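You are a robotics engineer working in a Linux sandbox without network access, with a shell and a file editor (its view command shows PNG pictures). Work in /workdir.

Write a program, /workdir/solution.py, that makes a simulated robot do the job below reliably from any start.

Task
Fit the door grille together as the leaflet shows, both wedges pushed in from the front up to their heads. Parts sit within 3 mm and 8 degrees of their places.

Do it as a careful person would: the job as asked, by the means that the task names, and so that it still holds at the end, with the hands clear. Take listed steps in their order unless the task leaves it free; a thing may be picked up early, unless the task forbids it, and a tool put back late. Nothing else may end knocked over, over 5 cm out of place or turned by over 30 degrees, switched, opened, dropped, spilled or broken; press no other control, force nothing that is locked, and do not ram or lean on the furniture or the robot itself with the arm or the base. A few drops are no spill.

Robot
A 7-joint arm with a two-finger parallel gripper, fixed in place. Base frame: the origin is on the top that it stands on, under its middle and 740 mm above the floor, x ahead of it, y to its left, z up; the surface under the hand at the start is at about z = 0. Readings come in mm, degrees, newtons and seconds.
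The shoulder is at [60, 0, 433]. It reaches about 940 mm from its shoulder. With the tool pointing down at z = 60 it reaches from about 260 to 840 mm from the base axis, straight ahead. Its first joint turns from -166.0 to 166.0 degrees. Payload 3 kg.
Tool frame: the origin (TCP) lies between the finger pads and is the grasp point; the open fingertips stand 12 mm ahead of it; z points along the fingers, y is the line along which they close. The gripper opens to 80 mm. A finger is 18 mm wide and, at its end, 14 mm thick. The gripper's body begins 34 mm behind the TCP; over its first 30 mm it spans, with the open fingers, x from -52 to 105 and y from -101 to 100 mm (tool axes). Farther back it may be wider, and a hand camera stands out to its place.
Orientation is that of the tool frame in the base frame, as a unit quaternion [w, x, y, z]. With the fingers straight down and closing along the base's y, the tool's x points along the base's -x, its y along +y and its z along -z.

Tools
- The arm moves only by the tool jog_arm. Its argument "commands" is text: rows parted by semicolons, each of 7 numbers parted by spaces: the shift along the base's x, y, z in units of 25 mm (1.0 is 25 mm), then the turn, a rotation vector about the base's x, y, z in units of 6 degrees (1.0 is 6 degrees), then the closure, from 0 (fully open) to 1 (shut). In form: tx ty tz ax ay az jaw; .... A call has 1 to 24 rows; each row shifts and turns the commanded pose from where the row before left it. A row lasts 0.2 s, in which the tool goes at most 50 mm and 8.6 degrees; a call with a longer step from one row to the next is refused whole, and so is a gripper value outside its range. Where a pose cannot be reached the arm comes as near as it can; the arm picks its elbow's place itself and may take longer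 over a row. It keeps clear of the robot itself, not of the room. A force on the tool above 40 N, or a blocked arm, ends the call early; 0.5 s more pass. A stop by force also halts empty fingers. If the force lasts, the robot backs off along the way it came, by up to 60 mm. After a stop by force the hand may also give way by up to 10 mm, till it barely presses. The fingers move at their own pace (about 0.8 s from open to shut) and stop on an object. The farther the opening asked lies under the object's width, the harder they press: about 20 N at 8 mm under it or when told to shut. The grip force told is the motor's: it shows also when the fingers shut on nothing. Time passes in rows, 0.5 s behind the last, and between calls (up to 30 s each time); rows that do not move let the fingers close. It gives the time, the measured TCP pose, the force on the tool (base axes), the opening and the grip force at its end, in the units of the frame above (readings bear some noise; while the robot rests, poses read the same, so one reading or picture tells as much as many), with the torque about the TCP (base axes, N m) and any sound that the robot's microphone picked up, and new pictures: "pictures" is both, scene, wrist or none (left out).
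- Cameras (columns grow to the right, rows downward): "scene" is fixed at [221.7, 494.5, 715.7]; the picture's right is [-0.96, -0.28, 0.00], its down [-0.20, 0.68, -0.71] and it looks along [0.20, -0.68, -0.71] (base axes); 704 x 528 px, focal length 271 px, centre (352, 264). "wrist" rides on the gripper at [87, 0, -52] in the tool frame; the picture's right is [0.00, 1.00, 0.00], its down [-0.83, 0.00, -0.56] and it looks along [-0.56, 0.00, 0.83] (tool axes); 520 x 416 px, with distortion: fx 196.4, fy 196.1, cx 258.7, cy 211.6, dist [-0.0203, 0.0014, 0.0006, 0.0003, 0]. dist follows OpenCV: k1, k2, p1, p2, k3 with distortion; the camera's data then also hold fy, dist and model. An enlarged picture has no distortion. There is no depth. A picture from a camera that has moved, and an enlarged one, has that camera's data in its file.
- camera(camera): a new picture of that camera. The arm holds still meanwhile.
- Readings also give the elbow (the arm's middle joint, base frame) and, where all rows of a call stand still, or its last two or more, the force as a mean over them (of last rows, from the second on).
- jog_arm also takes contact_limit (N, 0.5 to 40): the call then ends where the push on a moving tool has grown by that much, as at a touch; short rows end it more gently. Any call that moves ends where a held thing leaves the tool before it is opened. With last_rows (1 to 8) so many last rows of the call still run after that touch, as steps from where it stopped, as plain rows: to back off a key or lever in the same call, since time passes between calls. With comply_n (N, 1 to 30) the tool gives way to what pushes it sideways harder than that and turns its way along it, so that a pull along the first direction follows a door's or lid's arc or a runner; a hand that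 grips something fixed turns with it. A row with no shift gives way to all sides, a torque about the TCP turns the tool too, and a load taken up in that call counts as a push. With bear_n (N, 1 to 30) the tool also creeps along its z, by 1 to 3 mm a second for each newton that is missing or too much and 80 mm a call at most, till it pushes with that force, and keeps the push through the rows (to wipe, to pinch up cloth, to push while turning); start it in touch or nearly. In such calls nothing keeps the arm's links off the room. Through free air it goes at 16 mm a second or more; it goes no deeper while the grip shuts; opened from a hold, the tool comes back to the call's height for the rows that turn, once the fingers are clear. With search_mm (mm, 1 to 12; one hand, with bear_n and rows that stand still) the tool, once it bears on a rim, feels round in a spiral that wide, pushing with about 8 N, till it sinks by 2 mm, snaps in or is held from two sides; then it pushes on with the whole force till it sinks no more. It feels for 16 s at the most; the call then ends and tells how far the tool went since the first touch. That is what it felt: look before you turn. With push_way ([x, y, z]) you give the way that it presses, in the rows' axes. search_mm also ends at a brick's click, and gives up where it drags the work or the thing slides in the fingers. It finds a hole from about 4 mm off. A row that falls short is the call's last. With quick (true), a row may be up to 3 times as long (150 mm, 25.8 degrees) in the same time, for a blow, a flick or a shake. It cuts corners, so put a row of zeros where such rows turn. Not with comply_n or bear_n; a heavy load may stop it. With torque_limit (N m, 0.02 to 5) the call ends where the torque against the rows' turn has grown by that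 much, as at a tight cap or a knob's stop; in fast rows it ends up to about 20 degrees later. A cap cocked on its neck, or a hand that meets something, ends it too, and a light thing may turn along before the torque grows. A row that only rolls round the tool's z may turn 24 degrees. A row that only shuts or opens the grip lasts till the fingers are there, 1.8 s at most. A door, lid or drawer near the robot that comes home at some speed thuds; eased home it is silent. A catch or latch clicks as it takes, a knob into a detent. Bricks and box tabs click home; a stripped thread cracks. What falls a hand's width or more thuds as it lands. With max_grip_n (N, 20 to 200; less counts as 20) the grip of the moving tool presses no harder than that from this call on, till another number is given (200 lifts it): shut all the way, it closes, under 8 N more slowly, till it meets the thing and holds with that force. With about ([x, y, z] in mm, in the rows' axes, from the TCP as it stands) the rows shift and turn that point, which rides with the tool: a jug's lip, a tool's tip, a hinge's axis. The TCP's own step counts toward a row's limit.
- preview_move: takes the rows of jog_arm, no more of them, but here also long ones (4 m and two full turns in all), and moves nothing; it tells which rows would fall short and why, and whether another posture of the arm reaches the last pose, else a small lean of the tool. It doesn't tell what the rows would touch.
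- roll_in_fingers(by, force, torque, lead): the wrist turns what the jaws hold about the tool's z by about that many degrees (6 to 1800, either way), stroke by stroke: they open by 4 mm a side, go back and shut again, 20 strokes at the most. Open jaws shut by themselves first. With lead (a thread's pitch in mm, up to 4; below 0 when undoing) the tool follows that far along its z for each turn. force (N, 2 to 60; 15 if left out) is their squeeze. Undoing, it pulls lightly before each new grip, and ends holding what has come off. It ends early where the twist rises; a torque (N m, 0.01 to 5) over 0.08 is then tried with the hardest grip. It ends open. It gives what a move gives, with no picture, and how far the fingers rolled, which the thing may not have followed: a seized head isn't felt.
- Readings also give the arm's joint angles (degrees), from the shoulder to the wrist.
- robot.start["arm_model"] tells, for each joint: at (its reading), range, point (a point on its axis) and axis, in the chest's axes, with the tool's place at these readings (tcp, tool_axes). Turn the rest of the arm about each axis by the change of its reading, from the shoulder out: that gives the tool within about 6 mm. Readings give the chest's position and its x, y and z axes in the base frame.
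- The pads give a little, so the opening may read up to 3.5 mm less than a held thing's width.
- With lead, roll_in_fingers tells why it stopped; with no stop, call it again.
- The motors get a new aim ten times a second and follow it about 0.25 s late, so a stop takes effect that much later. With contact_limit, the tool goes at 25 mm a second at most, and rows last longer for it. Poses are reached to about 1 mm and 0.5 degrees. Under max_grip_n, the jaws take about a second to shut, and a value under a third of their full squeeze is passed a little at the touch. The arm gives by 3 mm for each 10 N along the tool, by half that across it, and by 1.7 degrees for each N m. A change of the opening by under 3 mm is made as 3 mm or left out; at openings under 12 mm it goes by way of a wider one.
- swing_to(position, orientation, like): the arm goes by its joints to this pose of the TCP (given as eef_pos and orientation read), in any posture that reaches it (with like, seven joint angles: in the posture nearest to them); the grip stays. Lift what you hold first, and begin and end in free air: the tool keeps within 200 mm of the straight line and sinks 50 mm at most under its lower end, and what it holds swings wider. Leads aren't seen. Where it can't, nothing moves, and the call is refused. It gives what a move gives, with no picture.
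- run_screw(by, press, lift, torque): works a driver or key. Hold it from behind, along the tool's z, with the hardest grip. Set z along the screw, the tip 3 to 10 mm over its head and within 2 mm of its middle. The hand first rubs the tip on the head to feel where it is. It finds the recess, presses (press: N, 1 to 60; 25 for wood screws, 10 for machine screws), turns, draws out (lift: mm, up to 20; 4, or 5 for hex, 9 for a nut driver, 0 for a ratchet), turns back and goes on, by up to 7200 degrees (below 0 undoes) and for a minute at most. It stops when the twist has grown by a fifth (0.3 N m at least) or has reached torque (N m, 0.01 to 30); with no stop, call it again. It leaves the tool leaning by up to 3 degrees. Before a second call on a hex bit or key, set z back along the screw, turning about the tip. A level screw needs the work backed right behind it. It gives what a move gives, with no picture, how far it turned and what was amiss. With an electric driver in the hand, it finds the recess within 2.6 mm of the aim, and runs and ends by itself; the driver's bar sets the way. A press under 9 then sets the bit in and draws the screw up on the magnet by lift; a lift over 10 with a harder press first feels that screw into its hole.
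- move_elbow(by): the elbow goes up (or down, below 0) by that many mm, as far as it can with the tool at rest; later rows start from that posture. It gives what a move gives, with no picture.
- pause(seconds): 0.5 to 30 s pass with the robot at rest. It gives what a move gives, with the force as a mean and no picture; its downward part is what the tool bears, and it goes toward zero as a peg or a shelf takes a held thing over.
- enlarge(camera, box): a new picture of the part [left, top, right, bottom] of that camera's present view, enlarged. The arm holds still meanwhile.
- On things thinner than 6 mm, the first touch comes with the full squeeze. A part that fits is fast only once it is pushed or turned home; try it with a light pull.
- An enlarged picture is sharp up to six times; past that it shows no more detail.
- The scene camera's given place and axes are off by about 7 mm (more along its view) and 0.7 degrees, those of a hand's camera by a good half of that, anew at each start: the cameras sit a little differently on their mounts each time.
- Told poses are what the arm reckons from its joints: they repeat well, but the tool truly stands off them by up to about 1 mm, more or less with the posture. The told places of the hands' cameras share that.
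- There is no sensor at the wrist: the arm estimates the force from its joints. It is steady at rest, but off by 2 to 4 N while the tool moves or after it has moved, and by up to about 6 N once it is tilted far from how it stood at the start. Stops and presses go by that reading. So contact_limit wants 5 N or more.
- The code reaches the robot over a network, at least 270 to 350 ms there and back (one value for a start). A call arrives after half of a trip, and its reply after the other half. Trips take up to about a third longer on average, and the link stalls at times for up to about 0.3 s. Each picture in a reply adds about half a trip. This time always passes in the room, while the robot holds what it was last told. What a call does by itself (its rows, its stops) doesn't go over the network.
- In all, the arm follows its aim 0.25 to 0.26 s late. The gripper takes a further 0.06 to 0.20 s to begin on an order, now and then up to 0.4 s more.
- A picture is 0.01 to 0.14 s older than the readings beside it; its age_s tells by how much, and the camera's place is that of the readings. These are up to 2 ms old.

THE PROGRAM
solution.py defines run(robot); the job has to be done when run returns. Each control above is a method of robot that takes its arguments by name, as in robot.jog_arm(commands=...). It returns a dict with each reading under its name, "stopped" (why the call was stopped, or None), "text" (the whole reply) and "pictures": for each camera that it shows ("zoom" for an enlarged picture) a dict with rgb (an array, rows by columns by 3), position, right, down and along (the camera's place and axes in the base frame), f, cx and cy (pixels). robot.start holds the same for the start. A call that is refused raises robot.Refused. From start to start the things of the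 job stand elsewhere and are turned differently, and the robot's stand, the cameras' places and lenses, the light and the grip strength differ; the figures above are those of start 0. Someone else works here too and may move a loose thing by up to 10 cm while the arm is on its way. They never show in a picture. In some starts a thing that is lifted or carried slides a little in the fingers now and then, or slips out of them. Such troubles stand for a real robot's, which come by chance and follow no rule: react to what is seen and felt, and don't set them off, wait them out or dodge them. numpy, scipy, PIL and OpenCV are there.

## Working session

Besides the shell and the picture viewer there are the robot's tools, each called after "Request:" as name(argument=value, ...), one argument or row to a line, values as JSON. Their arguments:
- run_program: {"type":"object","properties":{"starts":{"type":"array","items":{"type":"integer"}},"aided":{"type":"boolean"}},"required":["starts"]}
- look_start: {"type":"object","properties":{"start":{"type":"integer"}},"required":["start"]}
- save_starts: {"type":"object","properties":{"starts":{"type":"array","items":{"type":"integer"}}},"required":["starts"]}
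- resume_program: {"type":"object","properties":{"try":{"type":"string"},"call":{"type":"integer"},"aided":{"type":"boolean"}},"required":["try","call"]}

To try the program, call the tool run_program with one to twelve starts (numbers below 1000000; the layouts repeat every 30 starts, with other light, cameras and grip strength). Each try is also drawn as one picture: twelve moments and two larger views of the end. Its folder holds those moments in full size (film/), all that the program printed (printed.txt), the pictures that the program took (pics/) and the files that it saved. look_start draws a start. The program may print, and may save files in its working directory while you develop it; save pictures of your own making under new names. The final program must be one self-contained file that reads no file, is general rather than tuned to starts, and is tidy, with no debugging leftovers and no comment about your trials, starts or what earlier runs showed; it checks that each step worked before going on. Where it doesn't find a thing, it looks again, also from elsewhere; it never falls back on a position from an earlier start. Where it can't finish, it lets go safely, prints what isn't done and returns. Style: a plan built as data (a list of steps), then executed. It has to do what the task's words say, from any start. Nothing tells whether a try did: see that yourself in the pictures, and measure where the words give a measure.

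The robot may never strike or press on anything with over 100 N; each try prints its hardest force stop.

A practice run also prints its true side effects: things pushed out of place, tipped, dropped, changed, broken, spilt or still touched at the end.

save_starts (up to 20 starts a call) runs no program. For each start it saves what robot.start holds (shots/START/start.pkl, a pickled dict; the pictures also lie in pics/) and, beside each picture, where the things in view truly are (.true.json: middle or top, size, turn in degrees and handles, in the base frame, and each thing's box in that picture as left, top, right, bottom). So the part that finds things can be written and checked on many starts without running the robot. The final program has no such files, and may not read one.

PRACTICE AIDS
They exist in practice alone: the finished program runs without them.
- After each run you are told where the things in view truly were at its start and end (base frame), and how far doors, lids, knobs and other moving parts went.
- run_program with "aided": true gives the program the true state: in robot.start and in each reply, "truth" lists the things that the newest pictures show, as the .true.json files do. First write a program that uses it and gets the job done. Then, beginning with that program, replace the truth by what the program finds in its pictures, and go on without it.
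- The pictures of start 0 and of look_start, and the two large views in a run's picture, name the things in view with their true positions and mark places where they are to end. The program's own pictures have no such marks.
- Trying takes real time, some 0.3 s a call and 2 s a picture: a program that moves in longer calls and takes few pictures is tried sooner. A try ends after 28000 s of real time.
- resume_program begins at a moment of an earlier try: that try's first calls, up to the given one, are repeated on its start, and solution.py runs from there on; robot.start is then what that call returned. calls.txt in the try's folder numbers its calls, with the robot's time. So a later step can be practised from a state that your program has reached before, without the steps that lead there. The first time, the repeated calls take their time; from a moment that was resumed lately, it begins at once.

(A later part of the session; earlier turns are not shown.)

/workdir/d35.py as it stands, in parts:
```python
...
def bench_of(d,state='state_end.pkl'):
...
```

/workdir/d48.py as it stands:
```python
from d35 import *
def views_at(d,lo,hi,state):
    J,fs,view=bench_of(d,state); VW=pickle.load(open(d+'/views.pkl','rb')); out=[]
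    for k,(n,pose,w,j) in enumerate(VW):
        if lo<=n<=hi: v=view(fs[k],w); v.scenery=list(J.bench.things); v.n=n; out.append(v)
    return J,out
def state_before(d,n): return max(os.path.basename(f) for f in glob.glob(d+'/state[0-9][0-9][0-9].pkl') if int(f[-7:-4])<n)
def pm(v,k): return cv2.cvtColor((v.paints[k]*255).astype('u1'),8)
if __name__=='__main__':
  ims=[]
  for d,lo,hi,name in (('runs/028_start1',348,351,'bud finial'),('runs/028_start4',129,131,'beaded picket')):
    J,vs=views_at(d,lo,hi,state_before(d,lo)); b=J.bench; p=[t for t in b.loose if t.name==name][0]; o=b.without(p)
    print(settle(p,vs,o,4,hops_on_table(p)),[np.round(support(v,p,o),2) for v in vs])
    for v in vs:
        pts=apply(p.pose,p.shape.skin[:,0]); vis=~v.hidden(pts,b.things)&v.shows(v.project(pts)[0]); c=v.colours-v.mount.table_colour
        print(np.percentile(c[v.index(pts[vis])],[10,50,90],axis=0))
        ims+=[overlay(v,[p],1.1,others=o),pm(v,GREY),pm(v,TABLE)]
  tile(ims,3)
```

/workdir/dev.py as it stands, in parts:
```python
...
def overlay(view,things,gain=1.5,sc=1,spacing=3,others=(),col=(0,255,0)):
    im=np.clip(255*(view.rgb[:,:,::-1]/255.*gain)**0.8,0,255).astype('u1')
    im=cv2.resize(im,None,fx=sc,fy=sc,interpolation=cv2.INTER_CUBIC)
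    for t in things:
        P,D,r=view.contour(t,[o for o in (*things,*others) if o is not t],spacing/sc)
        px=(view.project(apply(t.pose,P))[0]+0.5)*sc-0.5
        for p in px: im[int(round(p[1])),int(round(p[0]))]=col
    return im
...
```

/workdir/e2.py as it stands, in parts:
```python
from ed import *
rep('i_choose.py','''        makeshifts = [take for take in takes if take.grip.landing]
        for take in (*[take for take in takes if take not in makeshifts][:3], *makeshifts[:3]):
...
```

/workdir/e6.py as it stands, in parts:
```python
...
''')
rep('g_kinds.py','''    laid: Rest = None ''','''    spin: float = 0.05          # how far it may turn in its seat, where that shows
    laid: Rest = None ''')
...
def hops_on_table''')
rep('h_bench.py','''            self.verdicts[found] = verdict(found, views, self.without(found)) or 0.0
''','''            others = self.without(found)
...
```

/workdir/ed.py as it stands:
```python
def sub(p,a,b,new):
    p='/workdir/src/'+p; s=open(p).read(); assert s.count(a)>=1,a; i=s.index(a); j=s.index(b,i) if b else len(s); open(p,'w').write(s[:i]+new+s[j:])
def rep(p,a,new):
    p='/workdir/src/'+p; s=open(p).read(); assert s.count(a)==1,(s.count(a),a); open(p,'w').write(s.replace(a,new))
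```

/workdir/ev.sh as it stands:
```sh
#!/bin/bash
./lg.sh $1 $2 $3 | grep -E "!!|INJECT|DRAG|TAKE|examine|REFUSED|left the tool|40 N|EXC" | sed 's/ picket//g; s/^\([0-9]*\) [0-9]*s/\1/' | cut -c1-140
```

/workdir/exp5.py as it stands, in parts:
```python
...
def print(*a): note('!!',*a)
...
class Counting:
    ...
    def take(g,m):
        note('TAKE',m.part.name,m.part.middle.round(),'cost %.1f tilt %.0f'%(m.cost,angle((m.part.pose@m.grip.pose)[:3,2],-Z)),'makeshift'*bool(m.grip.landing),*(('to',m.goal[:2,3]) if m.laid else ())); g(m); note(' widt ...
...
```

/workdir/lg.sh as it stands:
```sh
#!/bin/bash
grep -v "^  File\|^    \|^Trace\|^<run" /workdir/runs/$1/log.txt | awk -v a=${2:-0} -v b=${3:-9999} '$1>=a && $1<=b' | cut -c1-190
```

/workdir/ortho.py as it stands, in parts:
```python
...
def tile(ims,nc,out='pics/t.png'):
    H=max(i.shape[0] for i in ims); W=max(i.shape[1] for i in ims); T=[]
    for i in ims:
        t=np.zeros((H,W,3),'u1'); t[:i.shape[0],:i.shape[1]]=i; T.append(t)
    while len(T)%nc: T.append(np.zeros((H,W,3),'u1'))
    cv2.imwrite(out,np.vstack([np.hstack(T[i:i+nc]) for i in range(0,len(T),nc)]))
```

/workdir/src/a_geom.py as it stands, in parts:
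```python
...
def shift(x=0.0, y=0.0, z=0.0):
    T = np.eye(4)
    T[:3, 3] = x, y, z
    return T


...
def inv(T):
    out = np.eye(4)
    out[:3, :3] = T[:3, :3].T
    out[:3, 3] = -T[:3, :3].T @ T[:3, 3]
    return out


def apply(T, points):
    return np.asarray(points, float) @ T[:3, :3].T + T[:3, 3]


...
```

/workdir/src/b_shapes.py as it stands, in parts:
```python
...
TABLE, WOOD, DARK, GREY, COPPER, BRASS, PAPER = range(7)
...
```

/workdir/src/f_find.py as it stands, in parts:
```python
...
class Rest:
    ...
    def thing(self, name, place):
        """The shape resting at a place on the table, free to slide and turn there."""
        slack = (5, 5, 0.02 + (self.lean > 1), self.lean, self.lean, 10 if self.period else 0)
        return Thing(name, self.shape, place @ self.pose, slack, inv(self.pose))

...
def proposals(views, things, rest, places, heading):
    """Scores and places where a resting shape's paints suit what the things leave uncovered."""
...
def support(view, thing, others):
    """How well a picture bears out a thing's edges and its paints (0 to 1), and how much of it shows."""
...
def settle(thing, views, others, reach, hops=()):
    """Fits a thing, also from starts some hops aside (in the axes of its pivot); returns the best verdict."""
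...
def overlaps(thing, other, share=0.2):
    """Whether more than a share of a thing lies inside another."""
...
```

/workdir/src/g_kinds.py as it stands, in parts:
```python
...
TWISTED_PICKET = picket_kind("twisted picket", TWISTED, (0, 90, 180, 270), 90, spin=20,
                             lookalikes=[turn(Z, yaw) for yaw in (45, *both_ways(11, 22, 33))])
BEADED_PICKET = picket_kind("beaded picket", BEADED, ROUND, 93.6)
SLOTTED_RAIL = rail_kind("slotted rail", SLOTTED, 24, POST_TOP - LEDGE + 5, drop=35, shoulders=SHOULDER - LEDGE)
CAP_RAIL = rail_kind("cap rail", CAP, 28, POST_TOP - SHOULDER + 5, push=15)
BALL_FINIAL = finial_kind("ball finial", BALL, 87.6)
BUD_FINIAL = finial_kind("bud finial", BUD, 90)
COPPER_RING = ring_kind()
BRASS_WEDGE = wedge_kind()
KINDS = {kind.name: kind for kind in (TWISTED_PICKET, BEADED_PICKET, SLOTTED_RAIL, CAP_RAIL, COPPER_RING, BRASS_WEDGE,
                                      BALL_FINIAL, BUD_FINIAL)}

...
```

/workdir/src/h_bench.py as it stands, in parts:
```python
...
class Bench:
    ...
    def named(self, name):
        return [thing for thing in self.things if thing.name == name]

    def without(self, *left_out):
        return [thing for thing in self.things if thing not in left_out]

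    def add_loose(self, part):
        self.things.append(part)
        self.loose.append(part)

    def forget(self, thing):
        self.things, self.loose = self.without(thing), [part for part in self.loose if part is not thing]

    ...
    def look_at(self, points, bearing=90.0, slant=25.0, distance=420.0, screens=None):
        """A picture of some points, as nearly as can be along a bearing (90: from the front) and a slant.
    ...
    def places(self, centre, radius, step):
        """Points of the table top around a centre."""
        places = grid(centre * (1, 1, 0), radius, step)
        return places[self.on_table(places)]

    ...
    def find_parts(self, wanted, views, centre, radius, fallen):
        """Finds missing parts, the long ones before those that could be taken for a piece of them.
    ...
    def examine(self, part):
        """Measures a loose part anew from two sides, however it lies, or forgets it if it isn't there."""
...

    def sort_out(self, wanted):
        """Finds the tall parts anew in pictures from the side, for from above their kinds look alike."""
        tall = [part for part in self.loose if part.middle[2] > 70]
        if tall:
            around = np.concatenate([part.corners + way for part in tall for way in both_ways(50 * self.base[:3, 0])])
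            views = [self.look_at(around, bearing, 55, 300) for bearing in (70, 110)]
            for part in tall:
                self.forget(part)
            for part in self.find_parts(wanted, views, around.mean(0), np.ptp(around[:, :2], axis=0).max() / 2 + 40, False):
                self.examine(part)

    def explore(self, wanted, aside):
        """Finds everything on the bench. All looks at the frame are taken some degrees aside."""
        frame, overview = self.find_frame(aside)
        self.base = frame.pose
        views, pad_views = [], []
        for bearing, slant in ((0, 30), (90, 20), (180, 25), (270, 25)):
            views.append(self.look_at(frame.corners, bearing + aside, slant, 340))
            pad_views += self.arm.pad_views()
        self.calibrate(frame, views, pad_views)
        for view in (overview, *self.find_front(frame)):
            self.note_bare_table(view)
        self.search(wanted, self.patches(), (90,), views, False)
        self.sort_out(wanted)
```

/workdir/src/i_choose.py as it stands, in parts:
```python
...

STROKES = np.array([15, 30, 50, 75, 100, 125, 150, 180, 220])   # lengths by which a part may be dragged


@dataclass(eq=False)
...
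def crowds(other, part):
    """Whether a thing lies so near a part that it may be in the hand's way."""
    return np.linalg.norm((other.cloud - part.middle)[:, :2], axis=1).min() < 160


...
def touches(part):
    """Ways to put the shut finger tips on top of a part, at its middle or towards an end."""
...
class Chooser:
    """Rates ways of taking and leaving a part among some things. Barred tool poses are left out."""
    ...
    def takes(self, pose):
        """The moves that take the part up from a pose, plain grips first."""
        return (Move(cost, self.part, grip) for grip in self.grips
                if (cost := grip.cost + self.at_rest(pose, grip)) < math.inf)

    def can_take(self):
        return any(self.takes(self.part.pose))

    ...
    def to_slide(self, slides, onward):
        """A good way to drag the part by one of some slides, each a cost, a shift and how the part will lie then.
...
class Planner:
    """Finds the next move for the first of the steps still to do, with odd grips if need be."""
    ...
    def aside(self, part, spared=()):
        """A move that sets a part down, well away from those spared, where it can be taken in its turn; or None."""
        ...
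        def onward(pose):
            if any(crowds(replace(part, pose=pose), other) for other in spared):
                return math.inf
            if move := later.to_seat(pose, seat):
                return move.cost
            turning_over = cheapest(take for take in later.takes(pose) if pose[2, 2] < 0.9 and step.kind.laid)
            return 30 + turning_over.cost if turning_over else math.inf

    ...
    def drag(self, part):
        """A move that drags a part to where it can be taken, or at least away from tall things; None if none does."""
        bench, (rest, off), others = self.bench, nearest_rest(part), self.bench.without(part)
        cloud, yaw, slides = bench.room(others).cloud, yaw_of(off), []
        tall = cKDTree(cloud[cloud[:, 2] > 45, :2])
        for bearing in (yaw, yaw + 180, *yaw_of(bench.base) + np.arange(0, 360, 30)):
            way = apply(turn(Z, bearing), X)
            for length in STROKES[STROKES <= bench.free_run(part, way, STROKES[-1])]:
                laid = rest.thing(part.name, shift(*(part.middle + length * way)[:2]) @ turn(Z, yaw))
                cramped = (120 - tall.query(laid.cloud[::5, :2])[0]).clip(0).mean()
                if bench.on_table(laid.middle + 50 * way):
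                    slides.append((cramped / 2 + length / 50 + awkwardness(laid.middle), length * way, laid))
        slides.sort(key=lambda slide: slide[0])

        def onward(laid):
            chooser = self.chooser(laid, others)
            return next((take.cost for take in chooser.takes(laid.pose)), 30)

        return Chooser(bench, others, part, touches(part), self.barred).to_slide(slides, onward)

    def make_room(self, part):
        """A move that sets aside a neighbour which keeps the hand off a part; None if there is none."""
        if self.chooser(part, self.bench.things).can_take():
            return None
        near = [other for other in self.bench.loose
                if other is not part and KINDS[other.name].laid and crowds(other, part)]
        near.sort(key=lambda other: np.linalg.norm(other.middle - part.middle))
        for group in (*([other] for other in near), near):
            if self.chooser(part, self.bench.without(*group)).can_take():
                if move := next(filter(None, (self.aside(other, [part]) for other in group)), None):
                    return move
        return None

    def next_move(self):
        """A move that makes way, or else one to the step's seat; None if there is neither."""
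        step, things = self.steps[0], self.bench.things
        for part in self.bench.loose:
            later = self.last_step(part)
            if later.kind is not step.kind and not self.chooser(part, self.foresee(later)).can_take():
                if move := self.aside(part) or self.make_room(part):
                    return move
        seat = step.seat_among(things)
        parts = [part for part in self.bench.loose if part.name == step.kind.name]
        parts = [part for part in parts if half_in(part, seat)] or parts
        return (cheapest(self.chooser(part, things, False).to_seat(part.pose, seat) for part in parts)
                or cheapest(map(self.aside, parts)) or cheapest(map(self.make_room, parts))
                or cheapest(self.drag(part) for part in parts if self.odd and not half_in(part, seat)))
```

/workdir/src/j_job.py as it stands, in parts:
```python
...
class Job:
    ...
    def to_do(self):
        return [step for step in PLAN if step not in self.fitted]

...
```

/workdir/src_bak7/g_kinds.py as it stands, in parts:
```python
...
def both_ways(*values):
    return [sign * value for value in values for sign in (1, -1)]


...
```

```bash
cd /workdir; for s in 16 19 13 2 8; do echo == $s; cat runs/037_start$s/log.txt | grep -v -e File -e '^  ' -e Trace -e SystemE; done; python - <<'E'
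import glob,cv2
from ortho import tile
ims=[cv2.imread(f) for s in (16,19,2) for f in sorted(glob.glob(f'runs/037_start{s}/o*.jpg'))[-2:]]
tile(ims,2)
E
```

```text
== 16
36 74s sort before twiste [-344 35 95] twiste [-289 35 95] beaded [-235 35 95]
40 108s sort after beaded [-235 35 95] twiste [-290 35 95] twiste [-345 36 95]
40 108s  scores 0.37 0.62
40 108s  scores 0.60 0.42
40 108s  scores 0.56 0.41
== 19
41 115s  examine brass wedge 0.47 [290 -221 9.6] TRUE [1.1 0.5 0.4] tilt 0/0
41 115s sort before twiste [-345 35 95] beaded [-290 37 95]
46 126s sort after beaded [-235 35 95] twiste [-290 35 95] twiste [-345 35 95]
46 126s  scores 0.37 0.61
46 126s  scores 0.62 0.37
46 126s  scores 0.58 0.42
== 13
38 100s  examine copper ring 0.69 [-240 -125 29] TRUE [1.1 -0.4 -0.2] tilt 0/0
38 100s sort before beaded [-235 35 95] twiste [-345 36 95] twiste [-290 36 95]
42 112s  doubtful beaded picket
42 112s sort after twiste [-290 34 95] twiste [-345 35 95] beaded [-227 66 95]
42 112s  scores 0.58 0.37
42 112s  scores 0.54 0.37
42 112s  scores 0.25 0.31
== 2
41 85s sort before beaded [-289 37 95] twiste [-344 37 95]
48 126s sort after beaded [-235 37 95] twiste [-345 37 95] twiste [-290 37 95]
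48 126s  scores 0.38 0.67
48 126s  scores 0.59 0.37
48 126s  scores 0.60 0.39
== 8
41 112s  examine brass wedge 0.64 [228 -60 9.5] TRUE [-0.1 1.6 0.5] tilt 0/0
45 129s  examine copper ring 0.76 [-240 -126 29] TRUE [0.8 1.2 -0.4] tilt 0/0
49 149s  examine ball finial 0.57 [168 -229 21] TRUE [0.8 1.1 -0.2] tilt 0/0
49 149s sort before beaded [-346 34 95] twiste [-290 34 95]
53 158s sort after twiste [-290 34 95] beaded [-235 34 95] twiste [-345 34 94]
53 158s  scores 0.61 0.41
53 158s  scores 0.36 0.59
53 158s  scores 0.56 0.42
```

View /workdir/pics/t.png

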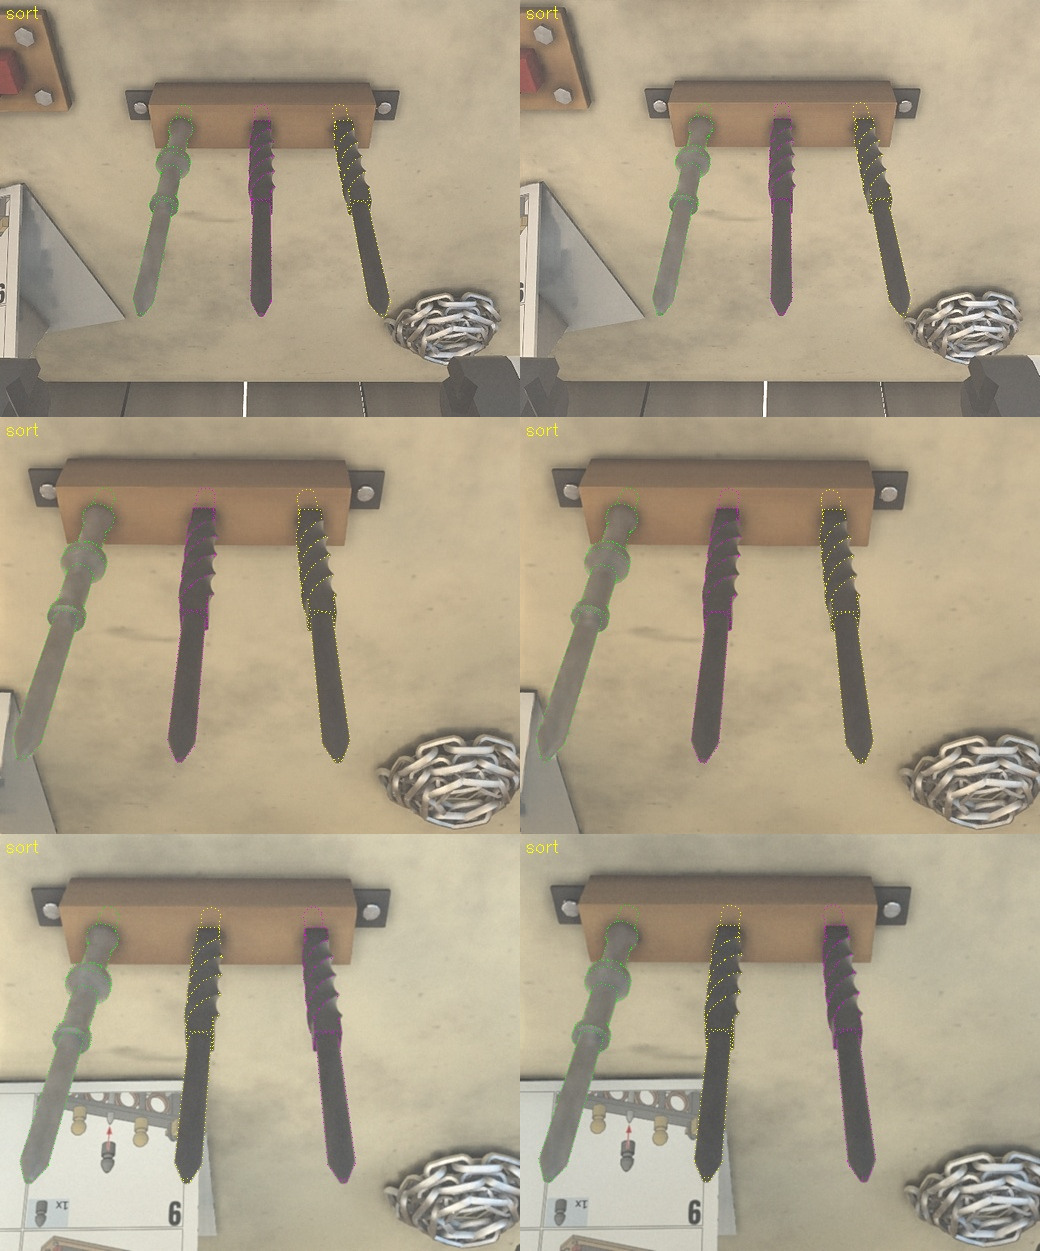

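```bash
cd /workdir; export OMP_NUM_THREADS=1 OPENBLAS_NUM_THREADS=1; cat > d75.py <<'E'
from d48 import *
d='runs/037_start13'; J,vs=views_at(d,39,42,'state042.pkl'); b=J.bench
for v in vs: v.scenery=None
p=[t for t in b.loose if t.name=='beaded picket'][0]; b.forget(p)
t=BEADED_PICKET.rests[0].thing('beaded picket',b.base@shift(-235,35))
print(settle(t,vs,b.things,3),[np.round(support(v,t,b.things),2) for v in vs], [o.name for o in b.things if overlaps(t,o)])
print(apply(inv(b.base),b.named('leaflet')[0].corners))
r=BEADED_PICKET.rests[0]
for k,(s,pl) in zip(range(12),proposals(vs,b.things,r,b.places(t.middle,150,r.step),0)): print(round(s,2),apply(inv(b.base),pl[:3,3]))
tile([overlay(vs[0],[t,b.named('leaflet')[0]],1.1),pm(vs[0],GREY)],2)
E
python d75.py
```

```text
0.5326794588169034 [array([0.66, 0.84, 0.93]), array([0.6 , 0.85, 0.93])] []
[[ 127.62   80.64   -0.58]
 [ 128.     83.62   -0.57]
 [-288.64  136.6     0.11]
 [-289.02  133.62    0.1 ]
 [ 146.67  227.07  264.89]
 [ 147.05  230.05  264.9 ]
 [-269.59  283.03  265.57]
 [-269.97  280.06  265.56]]
0.76 [-227.7    61.97   -0.  ]
0.68 [-225.17   71.96   -0.  ]
0.56 [-242.84    9.51   -0.  ]
0.61 [-222.64   81.95   -0.  ]
0.51 [-365.07  107.34   -0.  ]
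0.59 [-220.12   91.95   -0.  ]
0.54 [-240.31   19.5    -0.  ]
0.41 [-350.23   49.8    -0.  ]
0.4 [-260.49  -45.44    0.  ]
0.43 [-370.1    97.36   -0.  ]
0.5 [-217.59  101.94   -0.  ]
0.38 [-290.05  114.64   -0.  ]
```

View /workdir/pics/t.png

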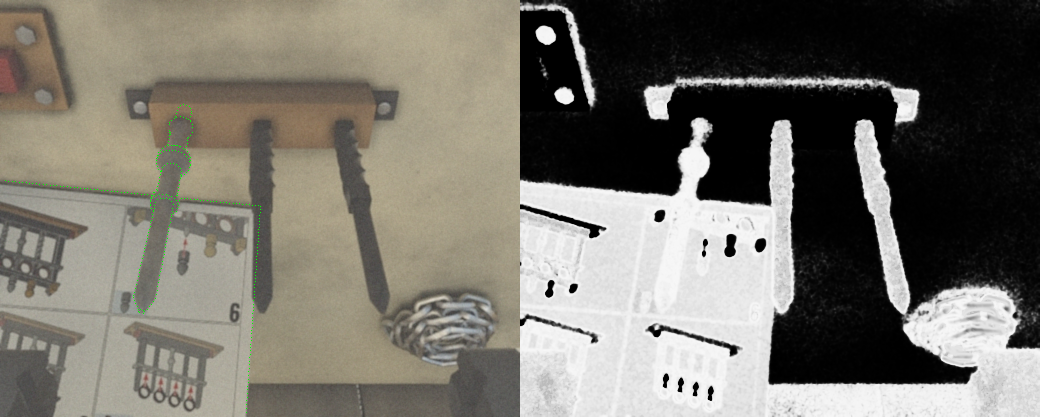

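```bash
cd /workdir; export OMP_NUM_THREADS=1 OPENBLAS_NUM_THREADS=1; cat > e1.py <<'E'
from ed import *
sub('h_bench.py','''    def sort_out(self, wanted):''','''    def explore(self, wanted, aside):''','''    def sort_out(self, wanted):
        """Finds the pickets anew in pictures from the side, for from above their kinds look alike."""
        pickets = [part for part in self.loose if KINDS[part.name] in PICKETS]
        if not pickets:
            return
        around = np.concatenate([part.corners + way for part in pickets for way in both_ways(70 * self.base[:3, 0])])
        views = [self.look_at(around, bearing, 55, 300) for bearing in (55, 90, 125)]
        for part in pickets:
            self.forget(part)
            self.hunches += [replace(part, name=kind.name, shape=kind.shape) for kind in PICKETS]
        doubtful = self.find_parts(wanted, views, around.mean(0), np.ptp(around[:, :2], axis=0).max() / 2 + 40, False)
        self.hunches = []
        for part in doubtful:
            self.examine(part)

''')
rep('g_kinds.py','''KINDS = {kind.name: kind for kind in (TWISTED_PICKET, BEADED_PICKET, SLOTTED_RAIL, CAP_RAIL, COPPER_RING, BRASS_WEDGE,
                                      BALL_FINIAL, BUD_FINIAL)}''','''PICKETS = (TWISTED_PICKET, BEADED_PICKET)
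KINDS = {kind.name: kind
         for kind in (*PICKETS, SLOTTED_RAIL, CAP_RAIL, COPPER_RING, BRASS_WEDGE, BALL_FINIAL, BUD_FINIAL)}''')
E
python e1.py; grep -n "def sort_out" -A22 src/h_bench.py | head -30; ./ev.sh 036_start15 | cut -c1-190 | head -120
```

```text
453:    def sort_out(self, wanted):
454-        """Finds the pickets anew in pictures from the side, for from above their kinds look alike."""
455-        pickets = [part for part in self.loose if KINDS[part.name] in PICKETS]
456-        if not pickets:
457-            return
458-        around = np.concatenate([part.corners + way for part in pickets for way in both_ways(70 * self.base[:3, 0])])
459-        views = [self.look_at(around, bearing, 55, 300) for bearing in (55, 90, 125)]
460-        for part in pickets:
461-            self.forget(part)
462-            self.hunches += [replace(part, name=kind.name, shape=kind.shape) for kind in PICKETS]
463-        doubtful = self.find_parts(wanted, views, around.mean(0), np.ptp(around[:, :2], axis=0).max() / 2 + 40, False)
464-        self.hunches = []
465-        for part in doubtful:
466-            self.examine(part)
467-
468-    def explore(self, wanted, aside):
469-        """Finds everything on the bench. All looks at the frame are taken some degrees aside."""
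470-        frame, overview = self.find_frame(aside)
471-        self.base = frame.pose
472-        views, pad_views = [], []
473-        for bearing, slant in ((0, 30), (90, 20), (180, 25), (270, 25)):
474-            views.append(self.look_at(frame.corners, bearing + aside, slant, 340))
475-            pad_views += self.arm.pad_views()
38  examine brass wedge 0.74 [234 -206 9.5] TRUE [0.4 0.4 0.5] tilt 0/0
42  examine copper ring 0.70 [-240 -126 29] TRUE [-0.2 0.9 -0.3] tilt 0/0
42 TAKE slotted rail [399 126 16] cost 9.0 tilt 10  to [410 264]
56 INJECT slotted rail [48 -173 76]
58 !! left twisted: it has left the fingers
67  examine slotted rail 0.65 [56 -220 4.2] TRUE [-0.5 0.6 -0.2] tilt 180/0
67 TAKE twisted [760 10 95] cost 0.8 tilt 0 
78 INJECT twisted [-126 5.6 410]
80 !! left twisted: it has left the fingers
89  examine twisted 0.55 [-58 78 8.1] TRUE [-0.1 1.5 -1.1] tilt 90/89
89 TAKE twisted [816 8.0 95] cost 0.8 tilt 1 
115 DRAG twisted [-58 78 8.1] to [-31 91 7.0] tool [-21 92 28] [0.2 -0.3 -0.9] cost 60
133  examine twisted 0.60 [-50 82 7.2] TRUE [-0.4 0.6 -0.2] tilt 90/89
133 DRAG twisted [-50 82 7.2] to [-42 95 7.0] tool [-47 79 29] [0.2 -0.3 -0.9] cost 58
149  examine twisted 0.62 [-44 94 6.9] TRUE [-0.6 1.1 0.1] tilt 90/90
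149 DRAG twisted [-44 94 6.9] to [-29 94 7.0] tool [-42 91 28] [0.2 -0.3 -0.9] cost 58
163  examine twisted 0.64 [-29 95 7.0] TRUE [0.5 1.6 0] tilt 90/90
163 DRAG twisted [-29 95 7.0] to [21 95 7.0] tool [-28 91 28] [0.1 -0.4 -0.9] cost 57
177  examine twisted 0.58 [16 95 8.9] TRUE [0.3 0.6 -1.9] tilt 90/89
177 DRAG twisted [16 95 8.9] to [30 101 7.0] tool [18 92 30] [0.2 -0.3 -0.9] cost 55
192  examine twisted 0.62 [27 100 7.0] TRUE [0.1 0.8 0] tilt 90/90
192 DRAG twisted [27 100 7.0] to [42 100 7.0] tool [28 97 28] [0.1 -0.3 -0.9] cost 55
206  examine twisted 0.65 [37 97 7.0] TRUE [0.3 0.8 0] tilt 90/89
206 DRAG twisted [37 97 7.0] to [50 105 7.0] tool [38 94 28] [0.1 -0.3 -0.9] cost 55
222  examine twisted 0.58 [49 105 7.0] TRUE [-0.2 0.7 0] tilt 90/90
222 DRAG twisted [49 105 7.0] to [36 98 7.0] tool [14 87 29] [0.1 -0.3 -0.9] cost 55
238  examine twisted 0.61 [37 99 7.0] TRUE [-0.1 1.0 0] tilt 90/90
238 DRAG twisted [37 99 7.0] to [23 94 7.0] tool [1.4 81 29] [0.1 -0.3 -0.9] cost 55
251  examine twisted 0.58 [23 95 7.0] TRUE [0.1 0.8 0] tilt 90/90
251 DRAG twisted [23 95 7.0] to [8.9 90 7.0] tool [-12 77 29] [0.1 -0.3 -0.9] cost 55
266  examine twisted 0.59 [8.7 92 7.0] TRUE [0 0.5 0] tilt 90/90
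266 DRAG twisted [8.7 92 7.0] to [23 98 7.0] tool [47 103 26] [0.1 -0.3 -0.9] cost 56
280  examine twisted 0.67 [20 98 7.2] TRUE [0 0.5 -0.2] tilt 90/89
280 DRAG twisted [20 98 7.2] to [34 103 7.0] tool [19 94 29] [-0.1 -0.4 -0.9] cost 56
296  examine twisted 0.35 [12 95 7.2] TRUE [-20 -7.3 -0.2] tilt 90/86
296 DRAG twisted [12 95 7.2] to [26 100 7.0] tool [12 91 28] [0 -0.4 -0.9] cost 56
300 !! right twisted: it is no longer where it was
300 DRAG twisted [29 102 9.9] to [15 97 7.0] tool [-6.6 86 28] [0.1 -0.4 -0.9] cost 56
303 !! right twisted: it is no longer where it was
303 DRAG twisted [32 102 10] to [18 97 7.0] tool [-3.2 86 31] [0.2 -0.3 -0.9] cost 56
316  examine twisted 0.61 [18 99 6.9] TRUE [0 1.0 0.1] tilt 90/90
316 DRAG twisted [18 99 6.9] to [32 105 7.0] tool [18 96 29] [0 -0.4 -0.9] cost 56
329  examine twisted 0.57 [22 99 7.7] TRUE [-0.4 1.0 -0.7] tilt 90/89
329 DRAG twisted [22 99 7.7] to [8.2 94 7.0] tool [21 96 29] [-0.2 -0.3 -0.9] cost 59
344  examine twisted 0.62 [8.9 96 7.2] TRUE [0.2 1.0 -0.2] tilt 90/90
344 DRAG twisted [8.9 96 7.2] to [-5.1 91 7.0] tool [-27 79 29] [0.1 -0.4 -0.9] cost 56
359  examine twisted 0.65 [-5.6 93 7.1] TRUE [-0.3 0.4 -0.1] tilt 90/89
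359 DRAG twisted [-5.6 93 7.1] to [9.4 93 7.0] tool [-4.2 89 28] [0.1 -0.4 -0.9] cost 56
375  examine twisted 0.58 [8.3 93 8.6] TRUE [0.6 0.5 -1.6] tilt 90/89
375 DRAG twisted [8.3 93 8.6] to [-4.7 100 7.0] tool [11 90 30] [0.2 -0.3 -0.9] cost 56
388  examine twisted 0.60 [0.1 98 7.0] TRUE [0.4 1.0 0] tilt 90/90
388 !! Stopped: the right twisted could not be fitted
388 !! Not fitted: right twisted, beaded, slotted rail, first ring, second ring, third ring, fourth ring, cap rail, left wedge, right wedge,
```

```bash
cd /workdir; export OMP_NUM_THREADS=1 OPENBLAS_NUM_THREADS=1; cat src/d_kin.py; ls runs/036_start15/film runs/036_start15/state*; python - <<'E'
from d48 import *
J,fs,view=bench_of('runs/036_start15','state192.pkl'); b=J.bench; L=inv(b.base)
for t in b.things: c=apply(L,t.corners); print(t.name,c.min(0).round(),c.max(0).round())
print(b.planes, L@np.r_[0,0,0,1])
E
```

```text
# ---------------------------------------------------------------------------
# The arm's joints
# ---------------------------------------------------------------------------

DOWN = np.diag([-1.0, 1.0, -1.0, 1.0])      # fingers straight down, camera towards the base's -x
WRIST = np.array([(-125, 52), (-165, 55), (-215, 56)])      # balls round the arm: place on the tool's z, radius
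FOREARM = np.array([(0, 0, 58), (0, 45, 62), (0, 85, 62), (-60, 85, 52), (-120, 75, 52), (-70, 10, 52),
                    (-170, 35, 62), (-230, 0, 66), (-300, 0, 66)])  # places along joints 5 and 6, radius


class Chain:
    """Forward and inverse kinematics, with the upper arm and the forearm rolled as little as may be."""

    STIFF = np.array([0, 0, 4, 0, 1, 0, 0])

    def __init__(self, start):
        model = start["arm_model"]
        chest = shift(*start["chest position"])
        chest[:3, :3] = np.transpose(start["chest axes"])
        tool = shift(*model["tcp"])
        tool[:3, :3] = Rotation.from_matrix(np.transpose(model["tool_axes"])).as_matrix()
        self.tool = chest @ tool
        self.at = np.array(model["at"], float)
        self.points = apply(chest, model["point"])
        self.axes = unit(np.array(model["axis"], float) @ chest[:3, :3].T)
        self.cross = np.array([np.cross(np.eye(3), axis) for axis in self.axes])
        self.low, self.high = np.transpose(model["range"]) + [[8, 5, 8, 34, 8, 8, 10], [-8, -5, -8, -2, -8, -8, -10]]

    def forward(self, joints):
        """The tool's pose, and a point on each joint's axis with its direction."""
        change = np.radians(joints - self.at)[:, None, None]
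        turns = np.eye(3) + np.sin(change) * self.cross + (1 - np.cos(change)) * (self.cross @ self.cross)
        T, step, points, axes = np.eye(4), np.eye(4), np.empty((7, 3)), np.empty((7, 3))
        for i, (R, point, axis) in enumerate(zip(turns, self.points, self.axes)):
            points[i], axes[i] = T[:3, :3] @ point + T[:3, 3], T[:3, :3] @ axis
            step[:3, :3], step[:3, 3] = R, point - R @ point
            T = T @ step
        return T @ self.tool, points, axes

    def solve(self, pose, near=None):
        """Joint angles that reach a pose, or None. With near, the solution next to that posture."""
        if near is None:
            wrist = apply(pose, [0, 0, -200]) - self.points[0]
            joints = np.array([math.degrees(math.atan2(wrist[1], wrist[0])), 15, 0, 120, 0, 45, 0])
            left = inv(self.forward(joints)[0]) @ pose
            joints[6] = math.degrees(math.atan2(left[1, 0] - left[0, 1], left[0, 0] + left[1, 1]))
        else:
            joints = np.array(near, float)
        for _ in range(30):
            tool, points, axes = self.forward(joints)
            miss = np.r_[(pose - tool)[:3, 3] / 300, Rotation.from_matrix((pose @ tool.T)[:3, :3]
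                         - np.outer(pose[:3, 3], tool[:3, 3])).as_rotvec()]
            J = np.c_[np.cross(axes, tool[:3, 3] - points) / 300, axes].T
            u, gains, v = np.linalg.svd(J)
            step = np.degrees((miss @ u * gains / (gains ** 2 + 1e-4)) @ v[:6])
            step -= v[6] * (v[6] @ (self.STIFF * (joints + step))) / (v[6] @ (self.STIFF * v[6]) + 0.2)
            if np.abs(miss).max() < 2e-4 and np.abs(step).max() < 0.3:
                if near is None:
                    joints[6] = (joints[6] - self.low[6] + 20) % 360 + self.low[6] - 20
                return joints if ((joints >= self.low) & (joints <= self.high)).all() else None
            joints += step * min(1, 30 / np.abs(step).max())
        return None


@cache
def hand_boxes(opening):
    """The hand as boxes in the tool frame: lower and upper corners."""
    w = opening / 2
    fingers = [[(-9, w, -7), (9, w + 14.5, 12)], [(-10.5, w, -20), (10.5, w + 20, -7)],
               [(-11, w, -34), (11, w + 26, -20)]]
    mirrored = [[(low[0], -high[1], low[2]), (high[0], -low[1], high[2])] for low, high in fingers]
    body = [[(-23, -104, -100), (23, 104, -32)], [(-31, -100, -102), (31, 100, -55)],
            [(-53, -28, -92), (0, 28, -47)], [(87, -21, -80), (112, 21, -39)],
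            [(69, -21, -90), (100, 21, -51)], [(0, -12, -108), (90, 12, -66)], [(-26, -95, -145), (26, 95, -100)]]
    return np.array(fingers + mirrored + body, float)


def hand_shape(opening):
    shape = Shape()
    for low, high in hand_boxes(opening)[:7]:
        shape.box(*(high - low + 1)[:2], low[2], high[2] + 0.5, DARK, *((high + low) / 2)[:2], edged=False)
    return shape


def box_gaps(columns, boxes):
    """For each box, how far it stays from the nearest of some points, given as columns (40 mm at most)."""
    low, high = boxes.transpose(1, 2, 0)[..., None].astype(np.float32, order="C")
    columns = columns.compress(((columns > low.min(1) - 40) & (columns < high.max(1) + 40)).all(0), 1)
    outside = np.abs(columns[:, None] - (low + high) / 2) - (high - low) / 2
    return (np.sqrt((np.maximum(outside, 0) ** 2).sum(0)) + np.minimum(outside.max(0), 0)).min(1, initial=40)


def between(a, b, spacing):
    """Poses along the straight way from a to b."""
    way = way_between(a, b)
    count = math.ceil((apart(a, b) * (1, 2)).max() / spacing) + 1
    return [shift(*(a[:3, 3] + k * way[:3])) @ turn(way[3:], k) @ shift(*-a[:3, 3]) @ a
            for k in np.linspace(0, 1, count)]


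class Room:
    """Everything the arm has to keep off: points on things, and planes such as the table top."""

    LEAST = np.array([0.5, 0.5, 1.0])       # gaps that the fingers, the hand's body and a load must keep

    def __init__(self, chain, cloud, planes):
        self.chain, self.cloud, self.tree, self.planes = chain, cloud, cKDTree(cloud), np.array(planes, float)
        self.columns = np.vstack([cloud.T, np.ones(len(cloud))]).astype(np.float32, order="C")

    def box_gaps(self, pose, boxes):
        normals, offsets = self.planes[:, :3], self.planes[:, 3]
        to_planes = (apply(pose, boxes.mean(1)) @ normals.T + offsets
                     - (boxes[:, 1] - boxes[:, 0]) / 2 @ np.abs(normals @ pose[:3, :3]).T)
        return np.minimum(box_gaps(inv(pose)[:3].astype(np.float32) @ self.columns, boxes), to_planes.min(1))

    def gaps(self, pose, opening, load=None):
        """How far the fingers, the hand's body and a load, given in the tool frame, stay from everything."""
        hand = self.box_gaps(pose, hand_boxes(opening))
        carried = 40 if load is None else self.box_gaps(pose @ load.pose, load.shape.bounds[None])[0]
        return np.array([hand[:6].min(), hand[6:].min(), carried])

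    def links_gap(self, joints):
        """How far the wrist and the forearm stay from everything. A straight wrist may be rolled any way."""
        tool, points, axes = self.chain.forward(joints)
        centres = np.concatenate([apply(tool, WRIST[:, :1] * Z), points[4] + FOREARM[:, :2] @ axes[4:6]])
        room = np.c_[self.tree.query(centres)[0], centres @ self.planes[:, :3].T + self.planes[:, 3]]
        doubt = FOREARM[:, 1] / 2 * max(0, 1 - abs(joints[5]) / 25)
        return (room.min(1) - np.r_[WRIST[:, 1], FOREARM[:, 2] + doubt]).min()

    def toll(self, poses, opening, load=None, least=LEAST, joints=None):
        """How awkward it is to pass through these poses in straight lines: infinite where it can't be done."""
        if any((self.gaps(pose, opening, load) < least).any() for pose in poses):
            return math.inf
        passed = [pose for a, b in pairwise([poses[0], *poses]) for pose in between(a, b, 12)[1:]]
        gaps, bend = np.min([self.gaps(pose, opening, load) for pose in (poses[0], *passed)], 0), 0.0
        if (gaps < least).any():
            return math.inf
        for pose in poses:
            before, joints = joints, self.chain.solve(pose, joints)
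            if joints is None or (gap := self.links_gap(joints)) < 0:
                return math.inf
            bend = max(bend, abs(joints[4]) - 50, 2 * abs(joints[2]) - 50, 60 - 4 * gap,
                       0 if before is None else 2 * np.abs(joints - before).max() - 50)
        return ((3, 14) - gaps[:2]).clip(0) @ (0.3, 0.2) + ((1, 4) - gaps[:2]).clip(0) @ (6, 2) + bend / 15

    def swing_is_free(self, first, last, opening, load=None, leeway=0):
        """Whether the joints can go straight from one posture to the other."""
        path = np.linspace(first, last, int((np.abs(last - first) * (4, 4, 4, 4, 2, 2, 1)).max() / 9) + 2)
        margins = 16 - leeway + 14 * np.sin(np.linspace(0, np.pi, len(path))) * min(1, len(path) / 12)
        return all(self.gaps(self.chain.forward(joints)[0], opening, load).min() >= margin
                   and self.links_gap(joints) >= 5 - leeway for joints, margin in zip(path, margins))
runs/036_start15/state042.pkl
runs/036_start15/state058.pkl
runs/036_start15/state080.pkl
runs/036_start15/state115.pkl
runs/036_start15/state133.pkl
runs/036_start15/state149.pkl
runs/036_start15/state163.pkl
runs/036_start15/state177.pkl
runs/036_start15/state192.pkl
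runs/036_start15/state206.pkl
runs/036_start15/state222.pkl
runs/036_start15/state238.pkl
runs/036_start15/state251.pkl
runs/036_start15/state266.pkl
runs/036_start15/state280.pkl
runs/036_start15/state296.pkl
runs/036_start15/state300.pkl
runs/036_start15/state303.pkl
runs/036_start15/state316.pkl
runs/036_start15/state329.pkl
runs/036_start15/state344.pkl
runs/036_start15/state359.pkl
runs/036_start15/state375.pkl
runs/036_start15/state_end.pkl

runs/036_start15/film:
00_0s.png
01_33s.png
02_69s.png
03_132s.png
04_171s.png
05_235s.png
06_381s.png
07_497s.png
08_638s.png
09_826s.png
10_1149s.png
11_1320s.png
stand [ 317. -167.    0.] [666. 182. 500.]
frame [-153.  -35.   -1.] [153.  36. 194.]
leaflet [-320.  147.   -0.] [104. 313. 265.]
cap rail [-118. -176.   12.] [ 118. -148.   20.]
beaded picket [-246.   23.    8.] [-225.   44.  182.]
copper ring [-339.  -71.    7.] [-301.  -61.   51.]
copper ring [-339. -132.    7.] [-301. -121.   51.]
copper ring [-258.  -71.    7.] [-221.  -61.   51.]
ball finial [80. 95. -0.] [102. 117.  42.]
ball finial [228. 121.  -0.] [250. 142.  42.]
bud finial [-29. 111.  -0.] [-10. 130.  44.]
brass wedge [ 240. -139.   -0.] [257. -88.  19.]
picket rack [-384.   16.   -0.] [-194.   52.   30.]
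ring tray [-359. -141.   -0.] [-199.  -51.   14.]
rail rest [ -91. -182.   -0.] [ 92. -76.  12.]
brass wedge [ 214. -230.   -0.] [ 250. -186.   19.]
copper ring [-258. -130.    7.] [-221. -121.   52.]
slotted rail [ -62. -239.   -0.] [ 175. -201.    9.]
twisted picket [-57.  -7.  12.] [-43.   7. 186.]
twisted picket [-55.  62.   0.] [107. 136.  14.]
[(0, 0, 1, 0), array([  0.  ,   1.  ,  -0.  , 286.53])] [469.89  46.06   0.     1.  ]
```

View /workdir/runs/036_start15/film.png

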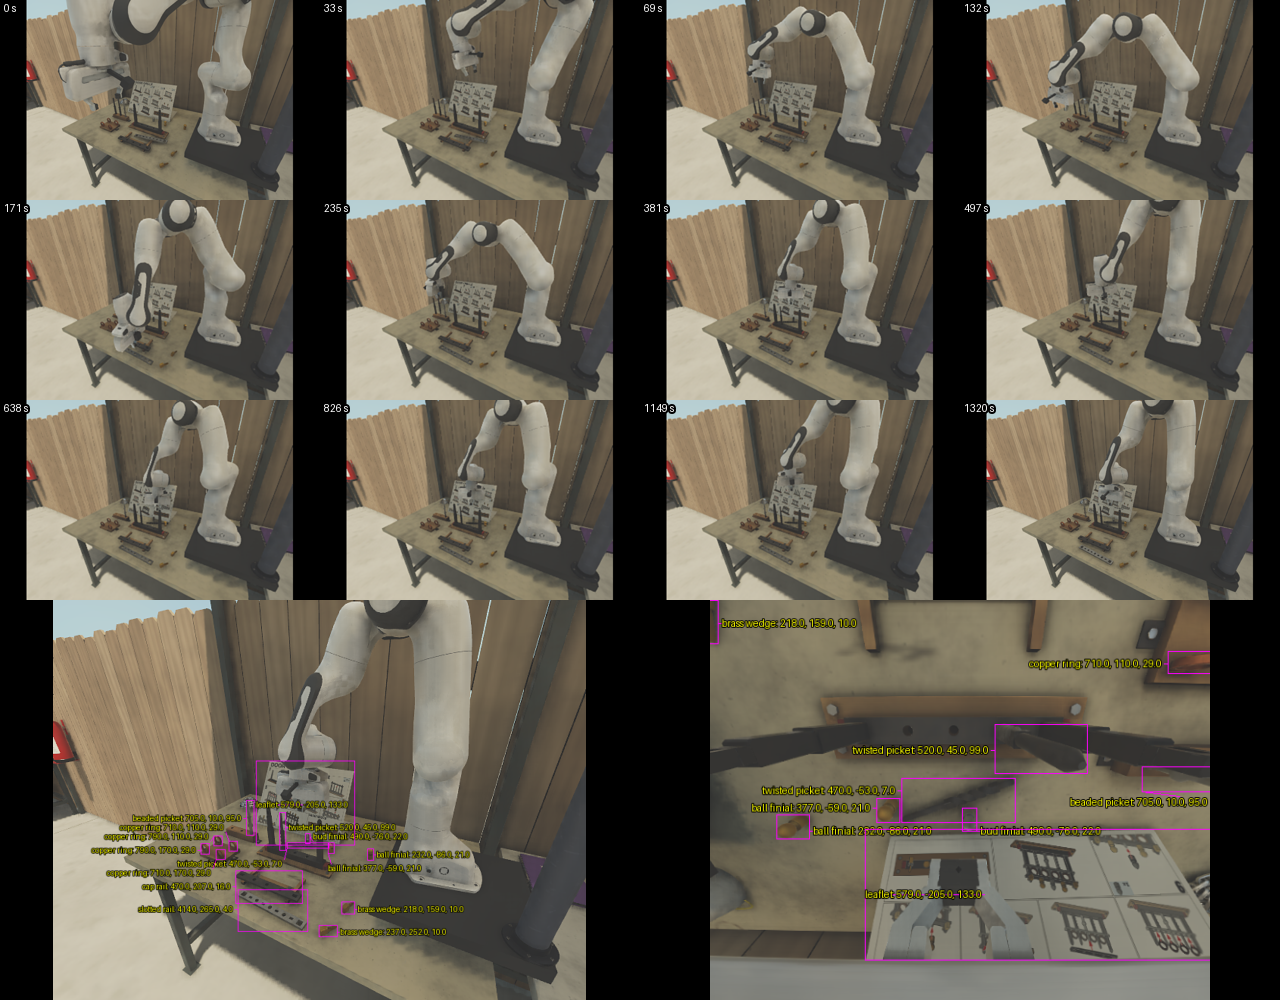

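```bash
cd /workdir; export OMP_NUM_THREADS=1 OPENBLAS_NUM_THREADS=1; cat > e1.py <<'E'
from ed import *
rep('i_choose.py','''        def onward(laid):
            chooser = self.chooser(laid, others)
            return next((take.cost for take in chooser.takes(laid.pose)), 30)

        return Chooser(bench, others, part, touches(part), self.barred).to_slide(slides, onward)
''','''        @cache
        def onward(laid):
            return next((take.cost for take in self.chooser(laid, others).takes(laid.pose)), STUCK)

        move = Chooser(bench, others, part, touches(part), self.barred).to_slide(slides, onward)
        if move and onward(move.laid) < STUCK:
            return move
        return self.clear_away(self.neighbours(part), part) or move

    def neighbours(self, part):
        """The loose parts round a part that could be set aside, nearest first."""
        near = [other for other in self.bench.loose
                if other is not part and KINDS[other.name].laid and crowds(other, part)]
        return sorted(near, key=lambda other: np.linalg.norm(other.middle - part.middle))

    def clear_away(self, others, part):
        return next(filter(None, (self.aside(other, [part]) for other in others)), None)
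''')
sub('i_choose.py','''        near = [other for other in self.bench.loose
                if other is not part and KINDS[other.name].laid and crowds(other, part)]
        near.sort(key''','''    def next_move(self):''','''        near = self.neighbours(part)
        for group in (*([other] for other in near), near):
            if self.chooser(part, self.bench.without(*group)).can_take() and (move := self.clear_away(group, part)):
                return move
        return None

''')
rep('i_choose.py','''        """A move that drags a part to where it can be taken, or at least away from tall things; None if none does."""''','''        """A move that drags a part to where it can be taken; None if nothing helps.

        Failing that, its neighbours are set aside, and then it is at least dragged away from tall things."""''')
rep('i_choose.py','''            return 30 + turning_over.cost if''','''            return STUCK + turning_over.cost if''')
rep('i_choose.py','''a part may be dragged
''','''a part may be dragged
STUCK = 30                                  # what it costs to leave a part where it can't go straight to its seat
''')
E
python e1.py; cat > d76.py <<'E'
from d48 import *
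d,st=sys.argv[1:3]
J,fs,view=bench_of('runs/'+d,st); b=J.bench; L=inv(b.base); J.barred=[]
for k in range(int(sys.argv[3])):
    t=time.process_time()
    for odd in (False,True):
        m=Planner(b,J.to_do(),J.barred,odd).next_move()
        if m: break
    if not m: print('none',time.process_time()-t); break
    print('DRAG' if not m.grip.width else 'MOVE',m.part.name,apply(L,m.part.middle),'->',apply(L,m.laid.middle) if m.laid else 'seat','cost %.1f'%m.cost,'cpu %.0f'%(time.process_time()-t))
    if not m.laid: break
    b.forget(m.part); b.add_loose(m.laid)
E
python d76.py 036_start15 state115.pkl 8
```

```text
MOVE bud finial [-19.79 120.09  22.  ] -> [-179.25 -200.67   22.  ] cost 7.0 cpu 10
MOVE ball finial [ 91.   106.01  21.14] -> [-139.63 -100.52   21.14] cost 5.1 cpu 11
DRAG twisted picket [-58.29  77.54   8.08] -> [66.71 77.54  7.  ] cost 57.9 cpu 5
MOVE twisted picket [66.71 77.54  7.  ] -> [  40.97 -259.85    7.  ] cost 36.8 cpu 6
MOVE twisted picket [  40.97 -259.85    7.  ] -> seat cost 9.1 cpu 0
```

```bash
cd /workdir; ./ev.sh 036_start13 | cut -c1-190 | head -90; echo; ./ev.sh 036_start19 | cut -c1-190 | head -70
```

```text
38  examine copper ring 0.69 [-320 -125 29] TRUE [1.3 -0.6 -0.2] tilt 0/0
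42  examine copper ring 0.59 [-240 -125 29] TRUE [0.7 -0.6 -0.2] tilt 0/0
42 TAKE slotted rail [496 139 16] cost 7.3 tilt 0  to [489 265]
54 INJECT slotted rail [1.7 -93 160]
56 !! left twisted: it has left the fingers
66  examine slotted rail 0.72 [0 -102 16] TRUE [0.9 0.3 0] tilt 0/0
66 TAKE slotted rail [469 147 16] cost 7.0 tilt 0  to [449 265]
86 TAKE twisted [814 11 95] cost 0.8 tilt 0 
98 INJECT twisted [-316 27 367]
100 !! left twisted: it has left the fingers
109  examine twisted 0.42 [-302 22 95] TRUE [-11 -13 0] tilt 0/0
118  examine twisted 0.50 [-159 202 68] TRUE [131 166 27] tilt 0/28
140  examine twisted 0.29 [-172 280 61] TRUE [118 245 34] tilt 0/48
140 TAKE twisted [759 11 95] cost 0.8 tilt 0 
167 TAKE twisted [771 23 95] cost 0.8 tilt 1 
177 INJECT twisted [-250 -7.8 388]
179 !! right twisted: it has left the fingers
189  examine twisted 0.61 [-130 -57 7.0] TRUE [0.6 0 0] tilt 90/90
189 TAKE twisted [599 102 7.0] cost 25.2 tilt 22 makeshift to [705 222]
199 !! right twisted: the fingers met something
199 DRAG twisted [-130 -57 7.0] to [-31 -68 7.0] tool [-92 -63 27] [0.4 0.6 -0.7] cost 46
215  examine twisted 0.64 [-33 -67 7.0] TRUE [1.3 0.5 0] tilt 90/89
215 TAKE twisted [502 113 7.0] cost 12.2 tilt 11 
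241 TAKE beaded [705 11 95] cost 0.9 tilt 0 
255   stop: ing left the tool; the commanded pose is now the  [-1.4 -0.1 0.5]
255 !! beaded: it has left the fingers
265  examine beaded 0.46 [13 28 34] TRUE [1.3 0 0.8] tilt 113/109
284 EXC SystemError('cpu')

40  examine beaded 0.65 [-235 35 95] TRUE [0.4 0.4 0] tilt 0/0
44  examine brass wedge 0.53 [290 -221 9.6] TRUE [1.1 0.4 0.4] tilt 0/0
44 TAKE slotted rail [292 -373 16] cost 6.8 tilt 0  to [402 -302]
63 TAKE twisted [402 -672 95] cost 0.8 tilt 0 
76 INJECT twisted [-143 -11 444]
78 !! left twisted: it has left the fingers
90  examine twisted 0.69 [-134 93 18] TRUE [0.3 1.0 0.3] tilt 99/99
90 TAKE twisted [441 -713 95] cost 1.3 tilt 10 
116 TAKE twisted [252 -603 18] cost 17.8 tilt 14 
129 INJECT twisted [-106 -0.5 334]
131 !! right twisted: it has left the fingers
140  examine twisted 0.63 [0.1 -143 27] TRUE [1.3 1.1 -0.7] tilt 75/75
140 TAKE twisted [324 -341 27] cost 8.0 tilt 22 
152 INJECT twisted [16 -35 400]
154 !! right twisted: it has left the fingers
164  examine twisted 0.73 [189 -71 7.0] TRUE [0.7 0.2 0] tilt 90/90
164 TAKE twisted [139 -258 7.0] cost 21.7 tilt 0 makeshift to [43 -258]
185 TAKE twisted [19 -342 7.0] cost 12.4 tilt 3 
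196 REFUSED swing_to it found no way there; nothing moved
212 TAKE beaded [364 -633 95] cost 0.9 tilt 0 
224 INJECT beaded [-235 35 206]
226 !! beaded: it has left the fingers
235  examine beaded 0.63 [-235 35 95] TRUE [0.6 0.4 -0.1] tilt 0/0
235 TAKE beaded [363 -633 95] cost 0.9 tilt 0 
261 EXC SystemError('enough')
```

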